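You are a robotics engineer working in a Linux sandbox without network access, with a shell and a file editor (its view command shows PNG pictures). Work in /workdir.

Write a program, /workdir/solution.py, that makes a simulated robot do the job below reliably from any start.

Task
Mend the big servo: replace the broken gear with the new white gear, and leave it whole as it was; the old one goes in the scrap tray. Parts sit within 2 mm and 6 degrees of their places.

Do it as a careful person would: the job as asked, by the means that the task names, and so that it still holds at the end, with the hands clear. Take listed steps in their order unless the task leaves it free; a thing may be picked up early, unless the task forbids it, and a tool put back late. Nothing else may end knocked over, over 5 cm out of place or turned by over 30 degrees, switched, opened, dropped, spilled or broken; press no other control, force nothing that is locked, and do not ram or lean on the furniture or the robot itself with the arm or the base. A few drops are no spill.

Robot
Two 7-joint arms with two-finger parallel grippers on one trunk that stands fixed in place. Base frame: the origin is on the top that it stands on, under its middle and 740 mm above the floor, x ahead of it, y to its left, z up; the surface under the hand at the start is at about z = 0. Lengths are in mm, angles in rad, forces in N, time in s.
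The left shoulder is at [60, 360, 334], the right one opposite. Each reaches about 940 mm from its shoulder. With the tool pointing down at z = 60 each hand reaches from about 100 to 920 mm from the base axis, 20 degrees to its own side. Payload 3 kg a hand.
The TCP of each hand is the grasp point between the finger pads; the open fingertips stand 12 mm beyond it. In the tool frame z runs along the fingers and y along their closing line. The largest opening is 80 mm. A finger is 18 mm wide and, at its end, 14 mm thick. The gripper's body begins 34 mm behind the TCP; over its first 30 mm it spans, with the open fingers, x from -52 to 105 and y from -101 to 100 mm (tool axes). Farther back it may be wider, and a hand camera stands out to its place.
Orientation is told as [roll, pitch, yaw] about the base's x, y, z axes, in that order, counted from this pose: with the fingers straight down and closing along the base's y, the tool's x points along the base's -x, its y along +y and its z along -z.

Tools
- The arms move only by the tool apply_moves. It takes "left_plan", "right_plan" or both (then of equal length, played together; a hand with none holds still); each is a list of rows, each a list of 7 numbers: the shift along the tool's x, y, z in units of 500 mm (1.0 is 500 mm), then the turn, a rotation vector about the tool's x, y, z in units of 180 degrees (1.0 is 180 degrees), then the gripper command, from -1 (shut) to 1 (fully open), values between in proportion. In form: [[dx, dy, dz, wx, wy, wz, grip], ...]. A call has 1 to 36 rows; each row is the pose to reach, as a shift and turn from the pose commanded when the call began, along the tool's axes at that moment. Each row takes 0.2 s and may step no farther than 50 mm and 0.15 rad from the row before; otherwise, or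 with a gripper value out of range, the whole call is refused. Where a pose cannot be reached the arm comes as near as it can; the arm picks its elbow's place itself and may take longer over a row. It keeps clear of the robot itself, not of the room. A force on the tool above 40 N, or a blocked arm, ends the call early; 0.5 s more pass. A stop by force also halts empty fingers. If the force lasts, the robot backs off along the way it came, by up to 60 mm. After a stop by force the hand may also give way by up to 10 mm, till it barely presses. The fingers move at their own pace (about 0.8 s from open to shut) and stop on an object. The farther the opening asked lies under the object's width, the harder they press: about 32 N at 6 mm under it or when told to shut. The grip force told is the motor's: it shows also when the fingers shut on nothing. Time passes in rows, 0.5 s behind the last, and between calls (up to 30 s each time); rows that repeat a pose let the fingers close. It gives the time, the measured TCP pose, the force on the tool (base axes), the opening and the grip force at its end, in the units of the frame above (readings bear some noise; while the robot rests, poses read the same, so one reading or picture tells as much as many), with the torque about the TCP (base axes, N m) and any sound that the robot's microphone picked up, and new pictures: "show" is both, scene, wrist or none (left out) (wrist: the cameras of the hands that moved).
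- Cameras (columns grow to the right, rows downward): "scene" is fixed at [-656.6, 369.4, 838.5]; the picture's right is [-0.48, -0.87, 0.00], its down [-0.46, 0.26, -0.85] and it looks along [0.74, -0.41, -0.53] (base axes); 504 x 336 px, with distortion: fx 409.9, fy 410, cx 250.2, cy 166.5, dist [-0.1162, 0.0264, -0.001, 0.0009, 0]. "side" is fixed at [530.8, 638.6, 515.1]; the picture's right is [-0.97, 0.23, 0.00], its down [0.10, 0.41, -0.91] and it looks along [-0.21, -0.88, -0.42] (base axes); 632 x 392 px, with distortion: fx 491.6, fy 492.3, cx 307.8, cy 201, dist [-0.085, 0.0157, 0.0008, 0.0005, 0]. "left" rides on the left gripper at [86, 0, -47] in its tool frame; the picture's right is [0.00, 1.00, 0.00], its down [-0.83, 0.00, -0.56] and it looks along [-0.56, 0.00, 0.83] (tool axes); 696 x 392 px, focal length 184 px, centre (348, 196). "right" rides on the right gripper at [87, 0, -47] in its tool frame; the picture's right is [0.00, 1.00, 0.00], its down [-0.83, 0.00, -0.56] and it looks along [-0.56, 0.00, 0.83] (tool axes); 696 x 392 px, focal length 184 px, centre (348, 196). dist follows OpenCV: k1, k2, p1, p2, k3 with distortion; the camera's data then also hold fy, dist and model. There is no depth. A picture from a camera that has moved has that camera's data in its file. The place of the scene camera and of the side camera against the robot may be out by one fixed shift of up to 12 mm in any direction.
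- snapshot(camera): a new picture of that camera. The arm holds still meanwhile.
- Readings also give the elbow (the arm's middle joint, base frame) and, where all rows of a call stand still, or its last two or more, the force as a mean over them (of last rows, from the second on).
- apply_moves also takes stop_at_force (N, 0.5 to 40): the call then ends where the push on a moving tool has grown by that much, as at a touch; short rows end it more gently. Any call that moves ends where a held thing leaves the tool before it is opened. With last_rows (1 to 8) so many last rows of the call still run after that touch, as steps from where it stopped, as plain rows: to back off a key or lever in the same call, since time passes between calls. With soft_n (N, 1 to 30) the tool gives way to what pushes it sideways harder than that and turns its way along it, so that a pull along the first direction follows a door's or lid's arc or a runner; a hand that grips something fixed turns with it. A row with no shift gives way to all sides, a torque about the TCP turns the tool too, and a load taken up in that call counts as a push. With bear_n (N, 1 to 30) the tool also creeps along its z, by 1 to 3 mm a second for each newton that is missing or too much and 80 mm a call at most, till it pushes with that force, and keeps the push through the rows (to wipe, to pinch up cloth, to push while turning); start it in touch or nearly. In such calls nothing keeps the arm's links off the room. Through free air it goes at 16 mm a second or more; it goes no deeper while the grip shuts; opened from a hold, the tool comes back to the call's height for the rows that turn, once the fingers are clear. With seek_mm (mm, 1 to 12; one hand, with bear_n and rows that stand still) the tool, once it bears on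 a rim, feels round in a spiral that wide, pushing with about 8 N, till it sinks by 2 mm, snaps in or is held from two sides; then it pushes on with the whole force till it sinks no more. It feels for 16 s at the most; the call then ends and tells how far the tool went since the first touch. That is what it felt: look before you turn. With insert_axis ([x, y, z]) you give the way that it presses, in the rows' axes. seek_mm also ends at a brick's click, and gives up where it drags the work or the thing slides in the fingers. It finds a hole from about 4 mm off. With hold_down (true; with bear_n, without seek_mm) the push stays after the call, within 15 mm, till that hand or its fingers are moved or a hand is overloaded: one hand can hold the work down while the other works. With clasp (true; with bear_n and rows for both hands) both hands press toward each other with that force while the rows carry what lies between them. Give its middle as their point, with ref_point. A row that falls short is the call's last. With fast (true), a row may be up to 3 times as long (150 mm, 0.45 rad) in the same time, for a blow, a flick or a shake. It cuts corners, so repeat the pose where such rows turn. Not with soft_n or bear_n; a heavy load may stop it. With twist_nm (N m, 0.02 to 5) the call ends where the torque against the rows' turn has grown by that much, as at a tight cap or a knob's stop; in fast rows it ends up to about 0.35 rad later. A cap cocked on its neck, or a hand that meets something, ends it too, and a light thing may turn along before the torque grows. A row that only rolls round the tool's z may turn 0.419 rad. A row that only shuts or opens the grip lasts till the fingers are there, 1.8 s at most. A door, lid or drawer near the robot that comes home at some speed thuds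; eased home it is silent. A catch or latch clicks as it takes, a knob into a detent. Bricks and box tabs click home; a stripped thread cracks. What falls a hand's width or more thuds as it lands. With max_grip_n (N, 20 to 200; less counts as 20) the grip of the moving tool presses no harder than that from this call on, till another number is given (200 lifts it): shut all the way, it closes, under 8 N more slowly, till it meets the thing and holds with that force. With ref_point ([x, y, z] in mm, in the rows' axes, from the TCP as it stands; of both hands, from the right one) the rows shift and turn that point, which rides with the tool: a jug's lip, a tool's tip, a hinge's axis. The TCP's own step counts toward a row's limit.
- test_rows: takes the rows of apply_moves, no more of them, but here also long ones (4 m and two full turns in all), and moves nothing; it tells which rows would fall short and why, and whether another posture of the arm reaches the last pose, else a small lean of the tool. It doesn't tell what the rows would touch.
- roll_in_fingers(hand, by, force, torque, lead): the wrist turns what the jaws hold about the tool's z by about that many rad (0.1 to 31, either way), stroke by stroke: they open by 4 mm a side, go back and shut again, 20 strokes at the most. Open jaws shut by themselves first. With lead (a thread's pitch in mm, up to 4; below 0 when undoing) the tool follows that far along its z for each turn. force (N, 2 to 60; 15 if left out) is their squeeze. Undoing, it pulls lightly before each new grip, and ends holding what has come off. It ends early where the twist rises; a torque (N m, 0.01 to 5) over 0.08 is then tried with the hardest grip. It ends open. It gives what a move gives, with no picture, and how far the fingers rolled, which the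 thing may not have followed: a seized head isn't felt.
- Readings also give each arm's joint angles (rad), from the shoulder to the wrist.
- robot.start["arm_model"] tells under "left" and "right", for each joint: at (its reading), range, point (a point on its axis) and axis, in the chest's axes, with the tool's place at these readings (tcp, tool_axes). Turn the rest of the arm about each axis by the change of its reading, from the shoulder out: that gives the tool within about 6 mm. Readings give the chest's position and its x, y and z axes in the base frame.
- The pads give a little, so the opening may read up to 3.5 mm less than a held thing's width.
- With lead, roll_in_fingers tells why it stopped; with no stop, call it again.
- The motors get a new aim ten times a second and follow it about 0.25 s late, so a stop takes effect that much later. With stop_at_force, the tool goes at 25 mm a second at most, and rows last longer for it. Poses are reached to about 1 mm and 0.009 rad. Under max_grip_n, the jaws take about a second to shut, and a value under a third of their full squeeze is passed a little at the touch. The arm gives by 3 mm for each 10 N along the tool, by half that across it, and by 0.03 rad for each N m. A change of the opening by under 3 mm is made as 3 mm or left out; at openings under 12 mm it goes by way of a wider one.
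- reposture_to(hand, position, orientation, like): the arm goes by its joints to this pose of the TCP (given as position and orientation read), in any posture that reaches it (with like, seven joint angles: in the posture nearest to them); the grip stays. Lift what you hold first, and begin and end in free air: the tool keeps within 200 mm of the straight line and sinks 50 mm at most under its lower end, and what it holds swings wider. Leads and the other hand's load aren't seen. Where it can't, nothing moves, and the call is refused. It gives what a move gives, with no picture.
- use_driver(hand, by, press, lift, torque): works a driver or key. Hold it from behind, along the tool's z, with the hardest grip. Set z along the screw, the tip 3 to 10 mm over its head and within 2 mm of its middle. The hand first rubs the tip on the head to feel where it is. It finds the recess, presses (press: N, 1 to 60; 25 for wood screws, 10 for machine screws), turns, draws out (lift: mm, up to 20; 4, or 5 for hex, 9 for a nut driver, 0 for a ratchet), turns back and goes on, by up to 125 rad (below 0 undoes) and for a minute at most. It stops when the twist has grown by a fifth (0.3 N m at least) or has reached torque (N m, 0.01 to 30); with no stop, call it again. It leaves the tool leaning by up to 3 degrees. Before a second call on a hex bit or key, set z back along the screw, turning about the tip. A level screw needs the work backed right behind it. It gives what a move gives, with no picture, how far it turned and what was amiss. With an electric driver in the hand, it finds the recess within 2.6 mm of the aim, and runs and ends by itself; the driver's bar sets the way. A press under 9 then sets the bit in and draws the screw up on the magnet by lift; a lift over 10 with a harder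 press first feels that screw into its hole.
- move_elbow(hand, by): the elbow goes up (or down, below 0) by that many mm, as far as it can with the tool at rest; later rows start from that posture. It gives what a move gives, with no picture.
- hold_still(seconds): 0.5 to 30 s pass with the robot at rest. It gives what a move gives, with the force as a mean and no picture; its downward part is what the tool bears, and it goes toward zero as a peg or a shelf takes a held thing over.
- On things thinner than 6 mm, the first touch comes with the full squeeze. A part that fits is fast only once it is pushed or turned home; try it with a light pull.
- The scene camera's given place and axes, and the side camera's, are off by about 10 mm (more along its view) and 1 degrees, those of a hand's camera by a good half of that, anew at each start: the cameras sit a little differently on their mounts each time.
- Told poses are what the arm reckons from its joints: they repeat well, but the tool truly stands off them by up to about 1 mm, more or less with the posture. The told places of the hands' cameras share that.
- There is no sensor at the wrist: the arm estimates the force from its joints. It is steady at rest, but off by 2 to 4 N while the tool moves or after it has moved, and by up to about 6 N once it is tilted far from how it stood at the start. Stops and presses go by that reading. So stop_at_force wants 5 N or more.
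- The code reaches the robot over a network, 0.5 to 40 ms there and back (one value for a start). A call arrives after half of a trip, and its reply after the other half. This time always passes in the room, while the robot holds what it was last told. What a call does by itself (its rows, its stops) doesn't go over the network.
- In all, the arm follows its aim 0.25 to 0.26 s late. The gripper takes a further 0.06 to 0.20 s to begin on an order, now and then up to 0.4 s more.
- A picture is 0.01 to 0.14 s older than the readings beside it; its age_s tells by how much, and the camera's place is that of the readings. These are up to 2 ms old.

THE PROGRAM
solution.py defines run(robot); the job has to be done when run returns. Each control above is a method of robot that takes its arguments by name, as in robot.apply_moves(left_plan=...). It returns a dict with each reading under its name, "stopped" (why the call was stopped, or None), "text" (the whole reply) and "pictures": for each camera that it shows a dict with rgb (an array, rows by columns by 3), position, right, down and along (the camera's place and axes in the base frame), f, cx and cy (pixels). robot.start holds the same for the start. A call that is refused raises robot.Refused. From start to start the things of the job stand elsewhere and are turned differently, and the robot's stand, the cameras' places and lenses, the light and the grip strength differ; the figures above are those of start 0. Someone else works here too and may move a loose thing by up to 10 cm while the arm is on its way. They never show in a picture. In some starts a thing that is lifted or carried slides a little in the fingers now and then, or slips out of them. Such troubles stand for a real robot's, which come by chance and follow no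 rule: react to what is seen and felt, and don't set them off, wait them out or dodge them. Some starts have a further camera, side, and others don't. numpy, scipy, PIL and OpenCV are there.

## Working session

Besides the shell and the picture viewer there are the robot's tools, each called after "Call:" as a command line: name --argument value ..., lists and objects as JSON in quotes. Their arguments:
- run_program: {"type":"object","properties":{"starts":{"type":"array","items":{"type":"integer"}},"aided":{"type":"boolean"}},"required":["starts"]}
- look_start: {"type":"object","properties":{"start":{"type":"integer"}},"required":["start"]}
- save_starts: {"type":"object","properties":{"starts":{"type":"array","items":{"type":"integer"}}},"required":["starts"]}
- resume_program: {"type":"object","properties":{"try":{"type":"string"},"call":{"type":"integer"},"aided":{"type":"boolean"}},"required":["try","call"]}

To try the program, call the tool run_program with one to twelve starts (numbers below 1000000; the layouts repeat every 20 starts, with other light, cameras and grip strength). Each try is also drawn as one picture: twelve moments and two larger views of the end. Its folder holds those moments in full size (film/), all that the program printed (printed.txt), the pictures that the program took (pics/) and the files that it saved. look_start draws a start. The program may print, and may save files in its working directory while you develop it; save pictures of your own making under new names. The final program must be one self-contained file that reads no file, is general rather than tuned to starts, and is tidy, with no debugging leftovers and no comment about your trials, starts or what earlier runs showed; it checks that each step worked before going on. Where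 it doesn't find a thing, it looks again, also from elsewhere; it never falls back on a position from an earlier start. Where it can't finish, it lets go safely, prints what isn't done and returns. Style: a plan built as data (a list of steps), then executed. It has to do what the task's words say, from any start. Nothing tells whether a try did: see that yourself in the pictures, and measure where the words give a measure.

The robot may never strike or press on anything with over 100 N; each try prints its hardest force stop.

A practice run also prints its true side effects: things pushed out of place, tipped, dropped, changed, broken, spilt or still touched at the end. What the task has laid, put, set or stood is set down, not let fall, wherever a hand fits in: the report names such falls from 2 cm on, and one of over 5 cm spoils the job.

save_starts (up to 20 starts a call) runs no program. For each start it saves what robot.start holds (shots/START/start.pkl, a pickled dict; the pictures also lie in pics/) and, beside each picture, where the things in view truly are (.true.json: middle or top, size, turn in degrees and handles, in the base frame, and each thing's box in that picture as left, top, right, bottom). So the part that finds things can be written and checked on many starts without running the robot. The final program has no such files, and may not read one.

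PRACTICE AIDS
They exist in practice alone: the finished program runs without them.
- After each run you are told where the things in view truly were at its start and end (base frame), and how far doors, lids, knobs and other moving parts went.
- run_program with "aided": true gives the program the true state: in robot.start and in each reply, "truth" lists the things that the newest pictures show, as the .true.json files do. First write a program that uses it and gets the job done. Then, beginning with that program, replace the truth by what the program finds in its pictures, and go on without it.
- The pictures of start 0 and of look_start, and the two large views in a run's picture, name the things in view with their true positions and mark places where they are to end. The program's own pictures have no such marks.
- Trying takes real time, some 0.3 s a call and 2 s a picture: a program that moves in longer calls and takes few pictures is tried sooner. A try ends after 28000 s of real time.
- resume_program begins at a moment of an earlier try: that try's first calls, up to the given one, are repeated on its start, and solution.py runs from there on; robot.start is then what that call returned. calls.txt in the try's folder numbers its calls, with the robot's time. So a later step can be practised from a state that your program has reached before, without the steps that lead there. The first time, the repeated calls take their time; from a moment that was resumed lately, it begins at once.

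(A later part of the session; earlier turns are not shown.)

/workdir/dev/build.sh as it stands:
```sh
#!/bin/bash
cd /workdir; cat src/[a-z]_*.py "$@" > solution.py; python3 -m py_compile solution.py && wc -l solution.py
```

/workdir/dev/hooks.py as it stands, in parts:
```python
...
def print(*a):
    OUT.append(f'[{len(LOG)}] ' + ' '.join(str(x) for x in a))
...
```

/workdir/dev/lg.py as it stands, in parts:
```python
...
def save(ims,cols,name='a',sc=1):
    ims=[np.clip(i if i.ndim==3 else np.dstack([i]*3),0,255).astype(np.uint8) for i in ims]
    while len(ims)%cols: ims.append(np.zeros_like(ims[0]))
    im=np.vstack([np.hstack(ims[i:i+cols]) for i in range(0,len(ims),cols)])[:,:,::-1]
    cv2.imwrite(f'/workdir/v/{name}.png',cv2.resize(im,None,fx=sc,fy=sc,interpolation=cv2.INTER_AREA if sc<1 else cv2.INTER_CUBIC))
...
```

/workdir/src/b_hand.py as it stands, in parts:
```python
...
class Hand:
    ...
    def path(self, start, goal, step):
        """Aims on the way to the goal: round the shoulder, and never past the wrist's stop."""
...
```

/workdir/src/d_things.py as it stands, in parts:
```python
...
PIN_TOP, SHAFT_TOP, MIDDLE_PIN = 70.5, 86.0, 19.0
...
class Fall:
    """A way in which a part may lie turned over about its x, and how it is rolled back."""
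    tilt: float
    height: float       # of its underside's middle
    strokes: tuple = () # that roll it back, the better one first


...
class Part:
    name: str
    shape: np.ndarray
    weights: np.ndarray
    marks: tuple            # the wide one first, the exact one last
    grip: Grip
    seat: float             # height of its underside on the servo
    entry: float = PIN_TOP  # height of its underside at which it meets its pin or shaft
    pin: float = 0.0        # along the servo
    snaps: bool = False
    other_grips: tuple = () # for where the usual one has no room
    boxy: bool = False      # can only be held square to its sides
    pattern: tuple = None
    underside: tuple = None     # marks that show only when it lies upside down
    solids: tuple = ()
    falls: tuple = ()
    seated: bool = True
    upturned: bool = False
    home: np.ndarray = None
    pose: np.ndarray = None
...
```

```bash
cd /workdir && sed -n 331,640p src/e_job.py
```

```text
    # -------- holding

    def check_hold(self):
        if self.hold and self.hand.width < 0.4 * self.hold.grip.width:
            part, under = self.hold.part, self.hold.pose_at(self.hand.aim)
            part.pose, self.hold = level_pose(*under[:2], yaw=under[YAW]), None
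            raise Setback(f"the {part.name} slipped from the fingers")

    def ways_to_hold(self, part, leans):
        """Grips on a loose part, each with the tool's yaw and lean and with how unwelcome it is."""
        if part.tilted:
            level = math.atan2(part.pose[TILT_Y], part.pose[TILT_X]) + math.pi / 2
            return [(WHEEL, level + half + skew, 0, 3 * abs(skew))
                    for half in (0, math.pi) for skew in np.arange(-2, 3) / 4]
        grips = [UPTURNED_WHEEL if part.upturned and part.grip is PINION else part.grip, *part.other_grips]
        return [(grip, self.natural_yaw(part, part.pose) + grip.skew + skew, lean,
                 0.5 * abs(skew) + 30 * abs(lean) + 4 * (grip in part.other_grips))
                for grip in grips for lean in leans
                for skew in np.radians(np.arange(-180, 180, 180 if part.boxy else 15 if lean else 7.5))]

    def choose_grip(self, part, leans):
        """The grip, aim and opening that leave the hand most room round a part; None if it cannot get at it."""
        if part.seated:
            point = placed(np.array([part.grip.along, 0, part.grip.height]), part.pose)
            return part.grip, (point, pointing(self.hand.across(self.servo))), part.grip.width + 12
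        points, options = self.obstacles(but=part), []
        points = points[np.linalg.norm(points[:, :2] - part.pose[:2], axis=1) < 300]
        for grip, yaw, lean, cost in self.ways_to_hold(part, leans):
            tip = placed(np.array([grip.along, 0, 2]), part.pose)
            tip[Z] = max(part.pose[Z] + grip.height - FINGERTIP, 2)
            axes = pointing(yaw, lean)
            aim = tip + 2.5 * abs(lean) * UP - axes @ [max(-15 * lean, -4.5), 0, FINGERTIP], axes
            higher = points[points[:, Z] > tip[Z] - 0.5]
            room, gap = max((min(clearance(higher, aim, grip.width + 2 * gap), gap), gap)
                            for gap in (16 if part.askew else 6, 4))
            if room > 0:
                options.append((cost - room, grip, aim, grip.width + 2 * gap))
        options.sort(key=lambda option: option[0])
        return next(((grip, aim, opening) for _, grip, aim, opening in options if self.can_sink_to(aim)), None)

    def take(self, part, grip, aim, opening):
        """Close on a part and lift it clear."""
        hand = self.hand
        lift = part.entry + 10 - part.seat if part.seated else HOVER
        part.seated = False     # so it is looked for if this fails
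        self.go(raised(aim, HOVER))
        hand.set_jaws(opening)
        if not (hand.move(raised(aim, 14), 5.0, stop_at_force=10) and hand.settle(raised(aim, 12))
                and hand.lower(aim[0][Z]) < 2):
            raise Setback(f"the fingers do not get round the {part.name}")
        hand.set_jaws(0)
        if not -2.5 < hand.width - grip.width < (9 if part.askew else 2.5):
            raise Setback(f"the fingers missed the {part.name}")
        self.hold = Hold(part, grip, hand)
        if hand.rise(4, step=1.5):
            hand.rise(lift - 4, step=6)
        self.check_hold()

    def turn_over(self):
        """Pass the held part to the other hand, which takes it from the far side and so the right way up."""
        giver, taker, hold = self.hand, self.hands[OTHER[self.hand.side]], self.hold
        self.go(giver.hanging)
        taker.set_jaws(hold.grip.width + 20)
        if giver.tip_to(giver.facing):
            goal = giver.position + giver.axes @ [hold.offset[X], 0, FINGERTIP + 1], taker.facing[1]
            if taker.tip_to(backed(goal, 50)) and taker.move(backed(goal, 25), 8.0) and taker.settle(backed(goal, 24)) \
                    and taker.move(backed(taker.aim, -24), 4.0, stop_at_force=10):
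                taker.set_jaws(0)
            hold.part.upturned = abs(taker.width - hold.grip.width) > 2.5
            self.hand, leaver = (giver, taker) if hold.part.upturned else (taker, giver)
            leaver.set_jaws(hold.grip.width + 20)
            leaver.move(backed(leaver.aim, 50), 10.0)
            leaver.tip_to(leaver.resting)
        self.hand.tip_to(self.hand.hanging)
        self.check_hold()

    def can_seat(self):
        """Whether the wrist can turn what it holds the right way round for the servo."""
        part = self.hold.part
        return not part.boxy or self.hand.comfortable(self.hold.aim_for(part.home))

    def fetch(self, part, side="right"):
        """End with a part upright in the given hand; the other hand brings it within reach if need be."""
        for _ in range(4):
            if not part.seated:
                self.locate(part)
            for leans, helper in itertools.product(((0,), LEANS), (side, OTHER[side])):
                self.use(helper)
                choice = self.choose_grip(part, leans)
                if choice:
                    break
            else:
                raise Setback(f"no hand gets at the {part.name}")
            self.take(part, *choice)
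            if helper == side and not self.hold.makeshift and self.can_seat():
                return
            self.shun(part.pose)
            if part.upturned and abs(self.hold.lean) < 0.1:
                self.turn_over()
            self.set_down(self.free_spot(self.hands[side]))
        raise Setback(f"the {part.name} does not come to lie level within reach")

    def let_go(self, pose):
        part, width = self.hold.part, self.hold.grip.width
        part.pose, self.hold = pose, None
        self.hand.set_jaws(width + 9)
        self.hand.rise(HOVER)

    def free_spot(self, *hands):
        """An aim that puts the held part on the bare table, well within reach and with room round it."""
        hand, hold, right = self.hand, self.hold, self.hands["right"]
        points = np.vstack([self.obstacles(), *(placed(part.shape, part.home) for part in self.parts.values())])
        tall, size = points[points[:, Z] > 40], np.ptp(hold.part.shape[:, X]) / 2
        sides = self.fixed["leaflet"][np.abs(LEAFLET[:, Y]) > LEAFLET_WIDTH / 2]
        spots, bare = TABLE[::10, ::10], self.bare[::10, ::10] - size
        usable = (bare > 8) & self.in_the_open(spots, 1.2) & ~within(spots, self.mat, MAT_SIZE)
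        options = []
        for spot, plain in zip(spots[usable], bare[usable]):
            apart, from_tall, from_sides = (np.linalg.norm(near[:, :2] - spot[:2], axis=1).min() - size
                                            for near in (points, tall, sides))
            leeway = min(each.leeway(spot) for each in (hand, right, *hands))
            from_left_arm = np.linalg.norm(spot[:2] - self.hands["left"].shoulder)
            ease = min(80, from_tall - 30, 2 * from_sides - 170, leeway - 35, spot[X] - 100, from_left_arm - 190)
            cramp = max(20 - plain, 25 - apart, 30 - from_tall, 30 - leeway)
            cost = 0.07 * np.linalg.norm(spot[:2] - hand.position[:2]) - ease - min(apart, 45) + 200 * (cramp > 0)
            if cramp < 15:
                options += [(cost + 8 * abs(swing), spot, swing) for swing in SWINGS]
        for _, spot, swing in sorted(options, key=lambda option: option[0]):
            pose = level_pose(*spot, hold.part.home[YAW] + swing)
            pose[:3] = placed(np.array([-hold.part.grip.along, 0, 0]), pose)
            position, axes = hold.aim_for(pose)
            aim = np.r_[position[:2], max(hold.height, FINGERTIP + 0.7)], axes
            again = spot + hold.part.grip.height * UP, pointing(self.natural_yaw(hold.part, pose))
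            if right.comfortable(again) and min(clearance(tall, each, WIDEST) for each in (aim, again)) > ROOM \
                    and self.can_sink_to(aim):
                return aim
        raise Trouble(f"there is no free spot for the {hold.part.name}")

    def shun(self, pose):
        """Set nothing down near this place any more."""
        self.bare[np.linalg.norm(TABLE[..., :2] - pose[:2], axis=-1) < 50] = 0

    def set_down(self, aim):
        hand = self.hand
        self.go(raised(aim, HOVER))
        hand.move(raised(aim, 9), 5.0, stop_at_force=10)
        self.check_hold()
        left = hand.position[Z] - aim[0][Z]
        if left < 12:
            left = hand.lower(aim[0][Z])
        self.check_hold()
        pose = self.hold.pose_at((hand.position, hand.axes))
        if left > 6 and abs(left - self.hold.early) > 2:    # as early as before: it has slid in the fingers
            self.hold.early = left
            self.shun(pose)
            raise Setback(f"something is in the way of the {self.hold.part.name}")
        self.let_go(pose)

    def recover(self):
        """After a setback: get the fingers clear, and empty."""
        hand = self.hand
        if self.hold is None:
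            hand.set_jaws(max(hand.opening, hand.width + 14))
        hand.rise(40, step=8)
        hand.raise_elbow()
        self.check_hold()
        if self.hold:
            self.set_down(self.free_spot())

    def unload(self):
        """Where no free spot was found: let what is held down on whatever lies under it."""
        if self.hold:
            self.hand.lower(self.hold.height)
            self.let_go(self.hold.pose_at(self.hand.aim))

    # -------- the steps

    def take_off(self, name):
        part = self.parts[name]
        self.fetch(part)
        self.set_down(self.free_spot())
        self.locate(part)
        if part.seated:
            raise Setback(f"the {name} is still on the servo")

    def tray_aims(self, part, hand):
        """The aims at which a hand puts a part in the tray, those with most room first."""
        points = self.obstacles(but=part)
        aims = [(point, pointing(self.tray[YAW] + yaw)) for yaw in np.radians(np.arange(0, 360, 15))
                for point in placed(lattice((0, -12, 12), (0, -8, 8), TRAY_FLOOR + part.grip.height), self.tray)]
        rooms = [(clearance(points, aim, part.grip.width + 9), aim) for aim in aims
                 if hand.comfortable(aim) and hand.leeway(aim[0]) > 25]
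        return [aim for room, aim in sorted(rooms, key=lambda option: -option[0]) if room > 5]

    def in_tray(self, part):
        """Look where the tray stands, and whether a part lies in it."""
        self.use("right")
        self.hand.set_jaws(WIDEST)
        looks = (self.look_down(self.tray[:3], self.working_yaw + swing, (170, 200), (-0.15, 0.15))
                 for swing in (0, 1.5, -1.5))
        if not any(self.find_tray(views) for views in looks):
            raise Setback("the tray is not in sight")
        if part.seated:
            return False
        self.locate(part)
        return within(part.pose[:3], self.tray, TRAY_FLOOR_SIZE)

    def scrap(self, name):
        part = self.parts[name]
        if self.in_tray(part):
            return
        self.fetch(part, "right" if self.tray_aims(part, self.hand) else "left")
        aim = next((aim for aim in self.tray_aims(part, self.hand) if self.can_sink_to(aim)), None)
        if aim is None:
            raise Setback("the hand does not reach into the tray")
        self.set_down(aim)
        if not self.in_tray(part):
            raise Setback(f"the {name} is not in the tray")

    def put_on(self, name):
        part, hand = self.parts[name], self.hands["right"]
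        self.fetch(part)
        aim = self.hold.aim_for(part.home)
        if not part.boxy and (part.pattern is None or not self.can_sink_to(aim)):
            axes = pointing(self.working_yaw)
            aim = part.home[:3] - axes @ self.hold.offset, axes
        over = raised(aim, part.entry - part.seat + 5)
        self.go(raised(over, 10))
        self.feel_on(part, aim, over)
        hand.relax()
        self.check_hold()
        self.let_go(part.home)
        hand.set_jaws(WIDEST)
        part.seated = self.sits(part)
        if not part.seated:
            raise Setback(f"the {name} does not sit in its place")

    def feel_on(self, part, aim, over):
        """Lower the held part on its pin, a little to one side or the other where it catches."""
        hand, stops = self.hand, []
        hand.heard = ""
        for along, across in FEELS:
            hand.settle((over[0] + axes_of(self.servo) @ [along, across, 0], over[1]))
            self.check_hold()
            left = hand.lower(aim[0][Z] + (1.5 if part.snaps else 0.3))
            # A part that has slid in the fingers comes home early, but at the same height each time.
            slid = left < min(6.5, part.entry - part.seat - 3) and any(abs(left - stop) < 0.6 for stop in stops)
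            if (left < 3.5 or slid) and (not part.snaps or self.press_home()):
                return
            stops.append(left)
            hand.rise(over[0][Z] - hand.position[Z], step=5)
            self.check_hold()
        raise Setback(f"the {part.name} does not go on its pin")

    def press_home(self):
        hand = self.hand
        for _ in range(12):
            if "snap" in hand.heard or hand.force[Z] > 32 or not hand.rise(-1.2, step=0.6):
                break
        return "snap" in hand.heard


PLAN = [
    ("survey the bench", Job.survey),
    ("find the white gear", Job.find_new, "white gear"),
    ("take the disc off", Job.take_off, "disc"),
    ("take the cover off", Job.take_off, "cover"),
    ("take the output gear off", Job.take_off, "output gear"),
    ("take the brass gear off", Job.take_off, "brass gear"),
    ("put the broken gear in the tray", Job.scrap, "broken gear"),
    ("put the white gear on", Job.put_on, "white gear"),
    ("put the brass gear back", Job.put_on, "brass gear"),
    ("put the output gear back", Job.put_on, "output gear"),
    ("put the cover back", Job.put_on, "cover"),
    ("put the disc back", Job.put_on, "disc"),
    ("see that the broken gear is still in the tray", Job.scrap, "broken gear"),
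    ("clear the hands", Job.rest),
]
TRIES = 6


def insist(job, step, arguments):
    """Do a step, and again after each setback."""
    for attempt in range(TRIES):
        try:
            if attempt:
                job.recover()
            return step(job, *arguments)
        except Setback as setback:
            print("setback:", setback)
    raise Trouble("too many setbacks")


def run(robot):
    job = Job(robot)
    for index, (title, step, *arguments) in enumerate(PLAN):
        try:
            insist(job, step, arguments)
        except Exception as trouble:    # whatever the cause, end with the hands empty and clear
            print(f"Stopped: {trouble}. Not done:", "; ".join(title for title, *_ in PLAN[index:]))
            for last_step in (job.recover, job.unload, job.rest):
                    last_step()
            return
    print("The servo is mended.")
```

```bash
cd /workdir && python3 - <<'E'
import re
p='src/d_things.py'; s=open(p).read()
s=s.replace('''    tilt: float
    height: float       # of its underside's middle
    strokes: tuple = () # that roll it back, the better one first''','''    tilt: float
    height: float           # of its underside's middle
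    strokes: tuple = ()     # that roll it back, the better one first''')
s=s.replace('''    marks: tuple            # the wide one first, the exact one last
    grip: Grip
    seat: float             # height of its underside on the servo
    entry: float = PIN_TOP  # height of its underside at which it meets its pin or shaft
    pin: float = 0.0        # along the servo
    snaps: bool = False
    other_grips: tuple = () # for where the usual one has no room
    boxy: bool = False      # can only be held square to its sides''','''    marks: tuple                # the wide one first, the exact one last
    grip: Grip
    seat: float                 # height of its underside on the servo
    entry: float = PIN_TOP      # height of its underside at which it meets its pin or shaft
    pin: float = 0.0            # along the servo
    snaps: bool = False
    other_grips: tuple = ()     # for where the usual one has no room
    boxy: bool = False          # can only be held square to its sides''')
open(p,'w').write(s)
E
dev/build.sh && grep -n -i -E "truth|open\(|pickle|imwrite|\.save|import os|import sys|debug|TODO|start [0-9]" solution.py; awk 'length>120' solution.py | wc -l; python3 -m pyflakes solution.py 2>&1 | head; diff <(cat old/src_063/[a-z]_*.py) solution.py
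```

```text
1487 solution.py
973:    def in_the_open(self, points, shadow=0.0):
985:        return patches((tint.strength(view.sample(TABLE)) > 0) & self.in_the_open(TABLE, 1.2), least, most)[:1]
1038:        strange = shown & (self.bare == 0) & self.in_the_open(TABLE, 0.8) & (known.query(TABLE[..., :2])[0] > 40)
1102:        places = places[(places == places.clip(TABLE[0, 0], TABLE[-1, -1])).all(1) & self.in_the_open(places, 1.2)]
1110:                if score > 0.65 and self.in_the_open(guess[:3]) and not scrapped:
1298:        usable = (bare > 8) & self.in_the_open(spots, 1.2) & ~within(spots, self.mat, MAT_SIZE)
0
python3.13: No module named pyflakes
680,681c680,681
<     height: float       # of its underside's middle
<     strokes: tuple = () # that roll it back, the better one first
---
>     height: float           # of its underside's middle
>     strokes: tuple = ()     # that roll it back, the better one first
698c698
<     marks: tuple            # the wide one first, the exact one last
---
>     marks: tuple                # the wide one first, the exact one last
700,702c700,702
<     seat: float             # height of its underside on the servo
<     entry: float = PIN_TOP  # height of its underside at which it meets its pin or shaft
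<     pin: float = 0.0        # along the servo
---
>     seat: float                 # height of its underside on the servo
>     entry: float = PIN_TOP      # height of its underside at which it meets its pin or shaft
>     pin: float = 0.0            # along the servo
704,705c704,705
<     other_grips: tuple = () # for where the usual one has no room
<     boxy: bool = False      # can only be held square to its sides
---
>     other_grips: tuple = ()     # for where the usual one has no room
>     boxy: bool = False          # can only be held square to its sides
```

Call:
run_program --starts '[412,413,414,415,416,417,418,419,420,421,422,423]'

```text
start 412: the program ran to its end; ended at 577 s after 595 calls; force stops 0; side effects: none; picture: runs/067_start412/film.png
truly, at the start (base frame, mm): white gear middle [304.0, 239.0, 15.0], turned -84.0 degrees; gear cover middle [253.0, 50.0, 63.0], turned -90.0 degrees; servo disc middle [253.0, 33.0, 84.0], turned -90.0 degrees; scrap tray top [337.0, -43.0, 4.0], turned -151.0 degrees; servo leaflet middle [537.0, 100.0, 133.0], turned -95.0 degrees; number six rib middle [487.0, 483.0, 18.0], turned -180.0 degrees; number three rib middle [454.0, 476.0, 18.0], turned 180.0 degrees; number eight rib middle [421.0, 487.0, 18.0], turned -180.0 degrees; number one rib middle [388.0, 471.0, 18.0], turned 180.0 degrees; scrap tray middle [337.0, -43.0, 10.0], turned -151.0 degrees; number five rib middle [355.0, 480.0, 18.0], turned -180.0 degrees
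truly, at the end (base frame, mm): white gear middle [253.0, 33.0, 58.0], turned -84.0 degrees; gear cover middle [253.0, 50.0, 63.0], turned -90.0 degrees; servo disc middle [253.0, 33.0, 84.0], turned -90.0 degrees; broken gear middle [334.0, -36.0, 9.0], turned -47.0 degrees; scrap tray top [337.0, -43.0, 4.0], turned -151.0 degrees
The servo is mended.

start 413: the program ran to its end; ended at 662 s after 659 calls; force stops 0; side effects: none; picture: runs/067_start413/film.png
truly, at the start (base frame, mm): white gear middle [233.0, 222.0, 15.0], turned -77.0 degrees; gear cover middle [253.0, 50.0, 63.0], turned -90.0 degrees; servo disc middle [253.0, 33.0, 84.0], turned -90.0 degrees; scrap tray top [188.0, -119.0, 4.0], turned -80.0 degrees; servo leaflet middle [534.0, 105.0, 133.0], turned -105.0 degrees; number six rib middle [487.0, 483.0, 18.0], turned -180.0 degrees; number three rib middle [454.0, 476.0, 18.0], turned 180.0 degrees; number eight rib middle [421.0, 487.0, 18.0], turned -180.0 degrees; number one rib middle [388.0, 471.0, 18.0], turned 180.0 degrees; number five rib middle [355.0, 480.0, 18.0], turned -180.0 degrees; scrap tray middle [188.0, -119.0, 10.0], turned -80.0 degrees
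truly, at the end (base frame, mm): white gear middle [253.0, 33.0, 58.0], turned -12.0 degrees; gear cover middle [253.0, 50.0, 63.0], turned -90.0 degrees; servo disc middle [253.0, 33.0, 84.0], turned -90.0 degrees; broken gear middle [189.0, -120.0, 9.0], turned -170.0 degrees; scrap tray top [188.0, -119.0, 4.0], turned -80.0 degrees
setback: the disc slipped from the fingers
The servo is mended.

start 414: the program ran to its end; ended at 582 s after 583 calls; force stops 0; side effects: none; picture: runs/067_start414/film.png
truly, at the start (base frame, mm): white gear middle [267.0, 232.0, 11.0], turned -102.0 degrees; gear cover middle [253.0, 50.0, 63.0], turned -90.0 degrees; servo disc middle [253.0, 33.0, 84.0], turned -90.0 degrees; scrap tray top [256.0, -114.0, 4.0], turned -64.0 degrees; servo leaflet middle [509.0, 36.0, 133.0], turned -96.0 degrees; number three rib middle [454.0, 476.0, 18.0], turned 180.0 degrees; number six rib middle [487.0, 483.0, 18.0], turned -180.0 degrees
truly, at the end (base frame, mm): white gear middle [253.0, 33.0, 58.0], turned -27.0 degrees; gear cover middle [253.0, 50.0, 63.0], turned -90.0 degrees; servo disc middle [253.0, 33.0, 84.0], turned -90.0 degrees; broken gear middle [256.0, -114.0, 9.0], turned 30.0 degrees; scrap tray top [256.0, -114.0, 4.0], turned -64.0 degrees
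The servo is mended.

start 415: the program ran to its end; ended at 569 s after 588 calls; force stops 0; side effects: none; picture: runs/067_start415/film.png
truly, at the start (base frame, mm): white gear middle [243.0, 225.0, 15.0], turned -57.0 degrees; gear cover middle [253.0, 50.0, 63.0], turned -90.0 degrees; servo disc middle [253.0, 33.0, 84.0], turned -90.0 degrees; scrap tray top [241.0, -187.0, 4.0], turned -91.0 degrees; servo leaflet middle [517.0, -39.0, 133.0], turned -101.0 degrees; number six rib middle [487.0, 483.0, 18.0], turned -180.0 degrees; number three rib middle [454.0, 476.0, 18.0], turned 180.0 degrees; number eight rib middle [421.0, 487.0, 18.0], turned -180.0 degrees; number one rib middle [388.0, 471.0, 18.0], turned 180.0 degrees; number five rib middle [355.0, 480.0, 18.0], turned -180.0 degrees
truly, at the end (base frame, mm): white gear middle [253.0, 33.0, 58.0], turned -57.0 degrees; gear cover middle [253.0, 50.0, 63.0], turned -90.0 degrees; servo disc middle [253.0, 33.0, 84.0], turned -90.0 degrees; broken gear middle [241.0, -187.0, 9.0], turned 3.0 degrees; scrap tray top [241.0, -187.0, 4.0], turned -91.0 degrees
The servo is mended.

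start 416: the program ran to its end; ended at 618 s after 607 calls; force stops 0; side effects: none; picture: runs/067_start416/film.png
truly, at the start (base frame, mm): white gear middle [273.0, 236.0, 16.0], turned -88.0 degrees; gear cover middle [253.0, 50.0, 63.0], turned -90.0 degrees; servo disc middle [253.0, 33.0, 84.0], turned -90.0 degrees; scrap tray top [275.0, -108.0, 4.0], turned 162.0 degrees; servo leaflet middle [477.0, 6.0, 133.0], turned -98.0 degrees; number three rib middle [454.0, 476.0, 18.0], turned -180.0 degrees; number six rib middle [487.0, 483.0, 18.0], turned -180.0 degrees; scrap tray middle [275.0, -108.0, 10.0], turned 162.0 degrees; number eight rib middle [421.0, 487.0, 18.0], turned -180.0 degrees; number one rib middle [388.0, 472.0, 18.0], turned -180.0 degrees; number five rib middle [355.0, 481.0, 18.0], turned -180.0 degrees; number nine rib middle [322.0, 490.0, 18.0], turned -180.0 degrees; number two rib middle [289.0, 474.0, 18.0], turned -180.0 degrees; number seven rib middle [256.0, 485.0, 18.0], turned -180.0 degrees
truly, at the end (base frame, mm): white gear middle [253.0, 33.0, 58.0], turned -74.0 degrees; gear cover middle [253.0, 50.0, 63.0], turned -90.0 degrees; servo disc middle [253.0, 33.0, 84.0], turned -90.0 degrees; broken gear middle [276.0, -108.0, 9.0], turned -155.0 degrees; scrap tray top [275.0, -108.0, 4.0], turned 162.0 degrees
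The servo is mended.

start 417: the program ran to its end; ended at 567 s after 561 calls; force stops 0; side effects: none; picture: runs/067_start417/film.png
truly, at the start (base frame, mm): white gear middle [280.0, 169.0, 11.0], turned -78.0 degrees; gear cover middle [203.0, 0.0, 63.0], turned -90.0 degrees; servo disc middle [203.0, -17.0, 84.0], turned -90.0 degrees; scrap tray top [192.0, -244.0, 4.0], turned -52.0 degrees; servo leaflet middle [471.0, -92.0, 133.0], turned -99.0 degrees
truly, at the end (base frame, mm): white gear middle [203.0, -17.0, 58.0], turned -62.0 degrees; gear cover middle [203.0, 0.0, 63.0], turned -90.0 degrees; servo disc middle [203.0, -17.0, 84.0], turned -90.0 degrees; broken gear middle [192.0, -245.0, 9.0], turned -142.0 degrees; scrap tray top [192.0, -244.0, 4.0], turned -52.0 degrees
The servo is mended.

start 418: the program ran to its end; ended at 569 s after 562 calls; force stops 0; side effects: none; picture: runs/067_start418/film.png
truly, at the start (base frame, mm): white gear middle [204.0, 194.0, 11.0], turned -99.0 degrees; gear cover middle [203.0, 50.0, 63.0], turned -90.0 degrees; servo disc middle [203.0, 33.0, 84.0], turned -90.0 degrees; scrap tray top [108.0, -119.0, 4.0], turned -59.0 degrees; servo leaflet middle [488.0, -1.0, 133.0], turned -103.0 degrees; number six rib middle [437.0, 483.0, 18.0], turned -180.0 degrees; number three rib middle [404.0, 476.0, 18.0], turned 180.0 degrees; number eight rib middle [371.0, 487.0, 18.0], turned -180.0 degrees; number one rib middle [338.0, 471.0, 18.0], turned 180.0 degrees; number five rib middle [305.0, 480.0, 18.0], turned -180.0 degrees
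truly, at the end (base frame, mm): white gear middle [203.0, 33.0, 58.0], turned -151.0 degrees; gear cover middle [203.0, 50.0, 63.0], turned -90.0 degrees; servo disc middle [203.0, 33.0, 84.0], turned -90.0 degrees; broken gear middle [108.0, -119.0, 9.0], turned 165.0 degrees; scrap tray top [108.0, -119.0, 4.0], turned -59.0 degrees
The servo is mended.

start 419: the program ran to its end; ended at 583 s after 578 calls; force stops 0; side effects: none; picture: runs/067_start419/film.png
truly, at the start (base frame, mm): white gear middle [259.0, 215.0, 11.0], turned -116.0 degrees; gear cover middle [253.0, 50.0, 63.0], turned -90.0 degrees; servo disc middle [253.0, 33.0, 84.0], turned -90.0 degrees; scrap tray top [293.0, -140.0, 4.0], turned -88.0 degrees; servo leaflet middle [526.0, -80.0, 133.0], turned -77.0 degrees; number six rib middle [487.0, 483.0, 18.0], turned -180.0 degrees; number three rib middle [454.0, 476.0, 18.0], turned 180.0 degrees; number eight rib middle [421.0, 487.0, 18.0], turned -180.0 degrees; number one rib middle [388.0, 471.0, 18.0], turned 180.0 degrees
truly, at the end (base frame, mm): gear cover middle [253.0, 50.0, 63.0], turned -90.0 degrees; servo disc middle [253.0, 33.0, 84.0], turned -90.0 degrees; broken gear middle [302.0, -139.0, 9.0], turned 4.0 degrees; scrap tray top [293.0, -140.0, 4.0], turned -88.0 degrees
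The servo is mended.

start 420: the program ran to its end; ended at 592 s after 622 calls; force stops 0; side effects: none; picture: runs/067_start420/film.png
truly, at the start (base frame, mm): white gear middle [265.0, 83.0, 11.0], turned -77.0 degrees; gear cover middle [253.0, -50.0, 63.0], turned -90.0 degrees; servo disc middle [253.0, -67.0, 84.0], turned -90.0 degrees; scrap tray top [108.0, -111.0, 4.0], turned 113.0 degrees; servo leaflet middle [563.0, -43.0, 133.0], turned -73.0 degrees; number six rib middle [487.0, 383.0, 18.0], turned -180.0 degrees; number three rib middle [454.0, 376.0, 18.0], turned -180.0 degrees; number eight rib middle [421.0, 387.0, 18.0], turned -180.0 degrees; number one rib middle [388.0, 372.0, 18.0], turned -180.0 degrees; number five rib middle [355.0, 381.0, 18.0], turned -180.0 degrees
truly, at the end (base frame, mm): white gear middle [253.0, -67.0, 58.0], turned -25.0 degrees; gear cover middle [253.0, -50.0, 63.0], turned -90.0 degrees; servo disc middle [253.0, -67.0, 84.0], turned -90.0 degrees; broken gear middle [107.0, -112.0, 9.0], turned 158.0 degrees; scrap tray top [108.0, -111.0, 4.0], turned 113.0 degrees; number six rib middle [487.0, 383.0, 18.0], turned -180.0 degrees; number three rib middle [454.0, 376.0, 18.0], turned -180.0 degrees
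The servo is mended.

start 421: the program ran to its end; ended at 550 s after 577 calls; force stops 0; side effects: none; picture: runs/067_start421/film.png
truly, at the start (base frame, mm): white gear middle [263.0, 184.0, 11.0], turned -80.0 degrees; gear cover middle [253.0, 50.0, 63.0], turned -90.0 degrees; servo disc middle [253.0, 33.0, 84.0], turned -90.0 degrees; scrap tray top [256.0, -77.0, 4.0], turned 177.0 degrees; servo leaflet middle [539.0, 26.0, 133.0], turned -98.0 degrees; number six rib middle [487.0, 483.0, 18.0], turned -180.0 degrees; number three rib middle [454.0, 476.0, 18.0], turned 180.0 degrees; number eight rib middle [421.0, 487.0, 18.0], turned -180.0 degrees; number one rib middle [388.0, 471.0, 18.0], turned 180.0 degrees; number five rib middle [355.0, 480.0, 18.0], turned -180.0 degrees
truly, at the end (base frame, mm): white gear middle [253.0, 33.0, 58.0], turned -28.0 degrees; gear cover middle [253.0, 50.0, 63.0], turned -90.0 degrees; servo disc middle [253.0, 33.0, 84.0], turned -90.0 degrees; broken gear middle [257.0, -77.0, 9.0], turned -93.0 degrees; scrap tray top [256.0, -77.0, 4.0], turned 177.0 degrees
The servo is mended.

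start 422: the program ran to its end; ended at 571 s after 609 calls; force stops 0; side effects: none; picture: runs/067_start422/film.png
truly, at the start (base frame, mm): white gear middle [196.0, 133.0, 16.0], turned -105.0 degrees; gear cover middle [203.0, 0.0, 63.0], turned -90.0 degrees; servo disc middle [203.0, -17.0, 84.0], turned -90.0 degrees; scrap tray top [296.0, 29.0, 4.0], turned -60.0 degrees; servo leaflet middle [520.0, -20.0, 133.0], turned -75.0 degrees; number six rib middle [437.0, 433.0, 18.0], turned -180.0 degrees; number three rib middle [404.0, 426.0, 18.0], turned -180.0 degrees; scrap tray middle [296.0, 29.0, 10.0], turned -60.0 degrees; number eight rib middle [371.0, 437.0, 18.0], turned -180.0 degrees; number one rib middle [338.0, 422.0, 18.0], turned -180.0 degrees; number five rib middle [305.0, 431.0, 18.0], turned -180.0 degrees; number nine rib middle [272.0, 440.0, 18.0], turned -180.0 degrees
truly, at the end (base frame, mm): white gear middle [203.0, -17.0, 58.0], turned -106.0 degrees; gear cover middle [203.0, 0.0, 63.0], turned -90.0 degrees; servo disc middle [203.0, -17.0, 84.0], turned -90.0 degrees; broken gear middle [304.0, 34.0, 9.0], turned 31.0 degrees; scrap tray top [296.0, 29.0, 4.0], turned -60.0 degrees
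The servo is mended.

start 423: the program ran to its end; ended at 653 s after 677 calls; force stops 0; side effects: none; picture: runs/067_start423/film.png
truly, at the start (base frame, mm): white gear middle [257.0, 193.0, 11.0], turned -97.0 degrees; gear cover middle [253.0, 50.0, 63.0], turned -90.0 degrees; servo disc middle [253.0, 33.0, 84.0], turned -90.0 degrees; scrap tray top [229.0, -176.0, 4.0], turned -102.0 degrees; servo leaflet middle [535.0, 104.0, 133.0], turned -81.0 degrees; scrap tray middle [229.0, -176.0, 10.0], turned -102.0 degrees; number six rib middle [487.0, 483.0, 18.0], turned -180.0 degrees; number three rib middle [454.0, 476.0, 18.0], turned -180.0 degrees
truly, at the end (base frame, mm): white gear middle [253.0, 33.0, 58.0], turned -36.0 degrees; gear cover middle [253.0, 50.0, 63.0], turned -90.0 degrees; servo disc middle [253.0, 33.0, 84.0], turned -90.0 degrees; broken gear middle [229.0, -177.0, 9.0], turned 167.0 degrees; scrap tray top [229.0, -176.0, 4.0], turned -102.0 degrees
setback: the disc does not sit in its place
The servo is mended.
```

View /workdir/runs/067_start419/film.png

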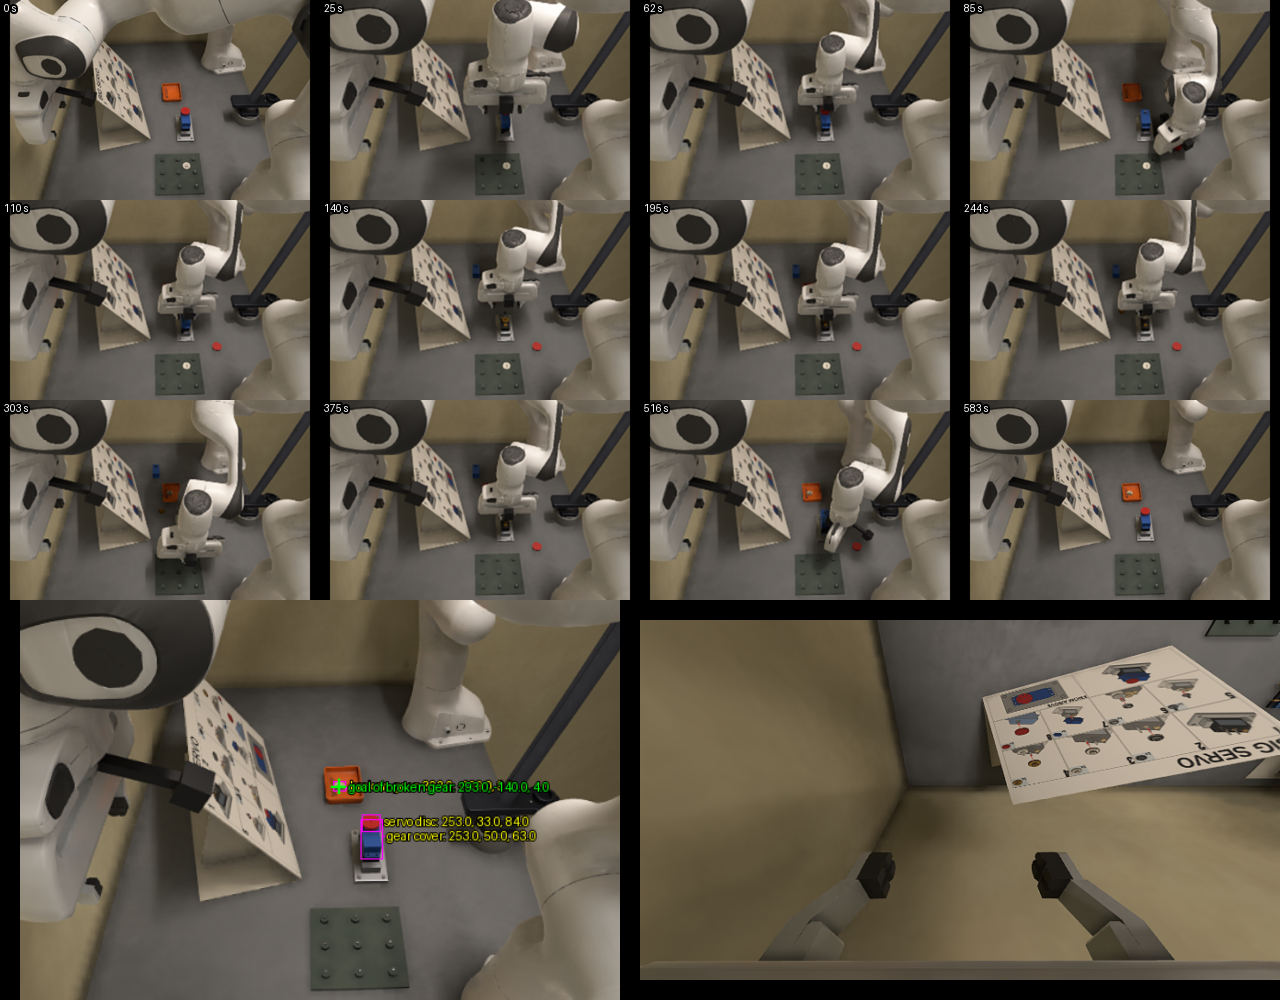

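```bash
cd /workdir; cp solution.py old/solution_067.py; ls runs/067_start419 runs/067_start419/film; ls runs/067_start419/pics | wc -l; ls runs/067_start419/pics | tail -30; head -5 runs/067_start419/calls.txt; cat runs/067_start413/printed.txt runs/067_start423/printed.txt
```

```text
runs/067_start419:
calls.txt
film
film.png
pics
printed.txt
solution.py

runs/067_start419/film:
00_0s.png
01_25s.png
02_62s.png
03_85s.png
04_110s.png
05_140s.png
06_195s.png
07_244s.png
08_303s.png
09_375s.png
10_516s.png
11_583s.png
106
372_right.json
372_right.png
420_right.json
420_right.png
425_right.json
425_right.png
428_right.json
428_right.png
472_right.json
472_right.png
478_right.json
478_right.png
481_right.json
481_right.png
546_right.json
546_right.png
553_right.json
553_right.png
557_right.json
557_right.png
606_right.json
606_right.png
610_right.json
610_right.png
613_right.json
613_right.png
618_right.json
618_right.png
621_right.json
621_right.png
1 0.8 s apply_moves
2 1.5 s apply_moves
3 1.5 s test_rows
4 3.5 s apply_moves
5 3.5 s test_rows
setback: the disc slipped from the fingers
The servo is mended.
setback: the disc does not sit in its place
The servo is mended.
```

```bash
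cd /workdir && ls runs/067_start419/pics | grep png | tr '\n' ' '; python3 - <<'E'
from PIL import Image, ImageDraw
import glob, os
# check pictures during assembly, start 419
fs=sorted(glob.glob('runs/067_start419/pics/*_right.png'))[-22:]
W,H=232,196
im=Image.new('RGB',(W*6,H*4))
for i,f in enumerate(fs):
    p=Image.open(f).convert('RGB').crop((348-90,196-130,348+90,196+22)).resize((W,H),Image.LANCZOS)
    ImageDraw.Draw(p).text((3,3),os.path.basename(f)[:3],fill='yellow')
    im.paste(p,((i%6)*W,(i//6)*H))
im.save('dev/v_419.png')
im=Image.new('RGB',(400*4,300*3))
for i,s in enumerate(range(412,424)):
    f=sorted(glob.glob(f'runs/067_start{s}/film/*.png'))[-1]
    p=Image.open(f).convert('RGB'); 
    if i==0: print(p.size)
    w,h=p.size
    p=p.crop((int(w*.2),int(h*.15),int(w*.9),h)).resize((400,300),Image.LANCZOS)
    ImageDraw.Draw(p).text((3,3),str(s),fill='yellow')
    im.paste(p,((i%4)*400,(i//4)*300))
im.save('dev/v_ends.png')
E
```

```text
000_left.png 000_right.png 000_scene.png 000_side.png 012_right.png 016_right.png 024_right.png 027_right.png 032_right.png 036_right.png 041_right.png 045_right.png 049_right.png 054_right.png 058_right.png 063_right.png 067_right.png 072_right.png 076_right.png 079_right.png 123_right.png 126_right.png 167_right.png 170_right.png 209_right.png 212_right.png 253_right.png 256_right.png 262_right.png 265_right.png 302_right.png 305_right.png 309_right.png 312_right.png 317_right.png 320_right.png 364_right.png 369_right.png 372_right.png 420_right.png 425_right.png 428_right.png 472_right.png 478_right.png 481_right.png 546_right.png 553_right.png 557_right.png 606_right.png 610_right.png 613_right.png 618_right.png 621_right.png (640, 400)
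```

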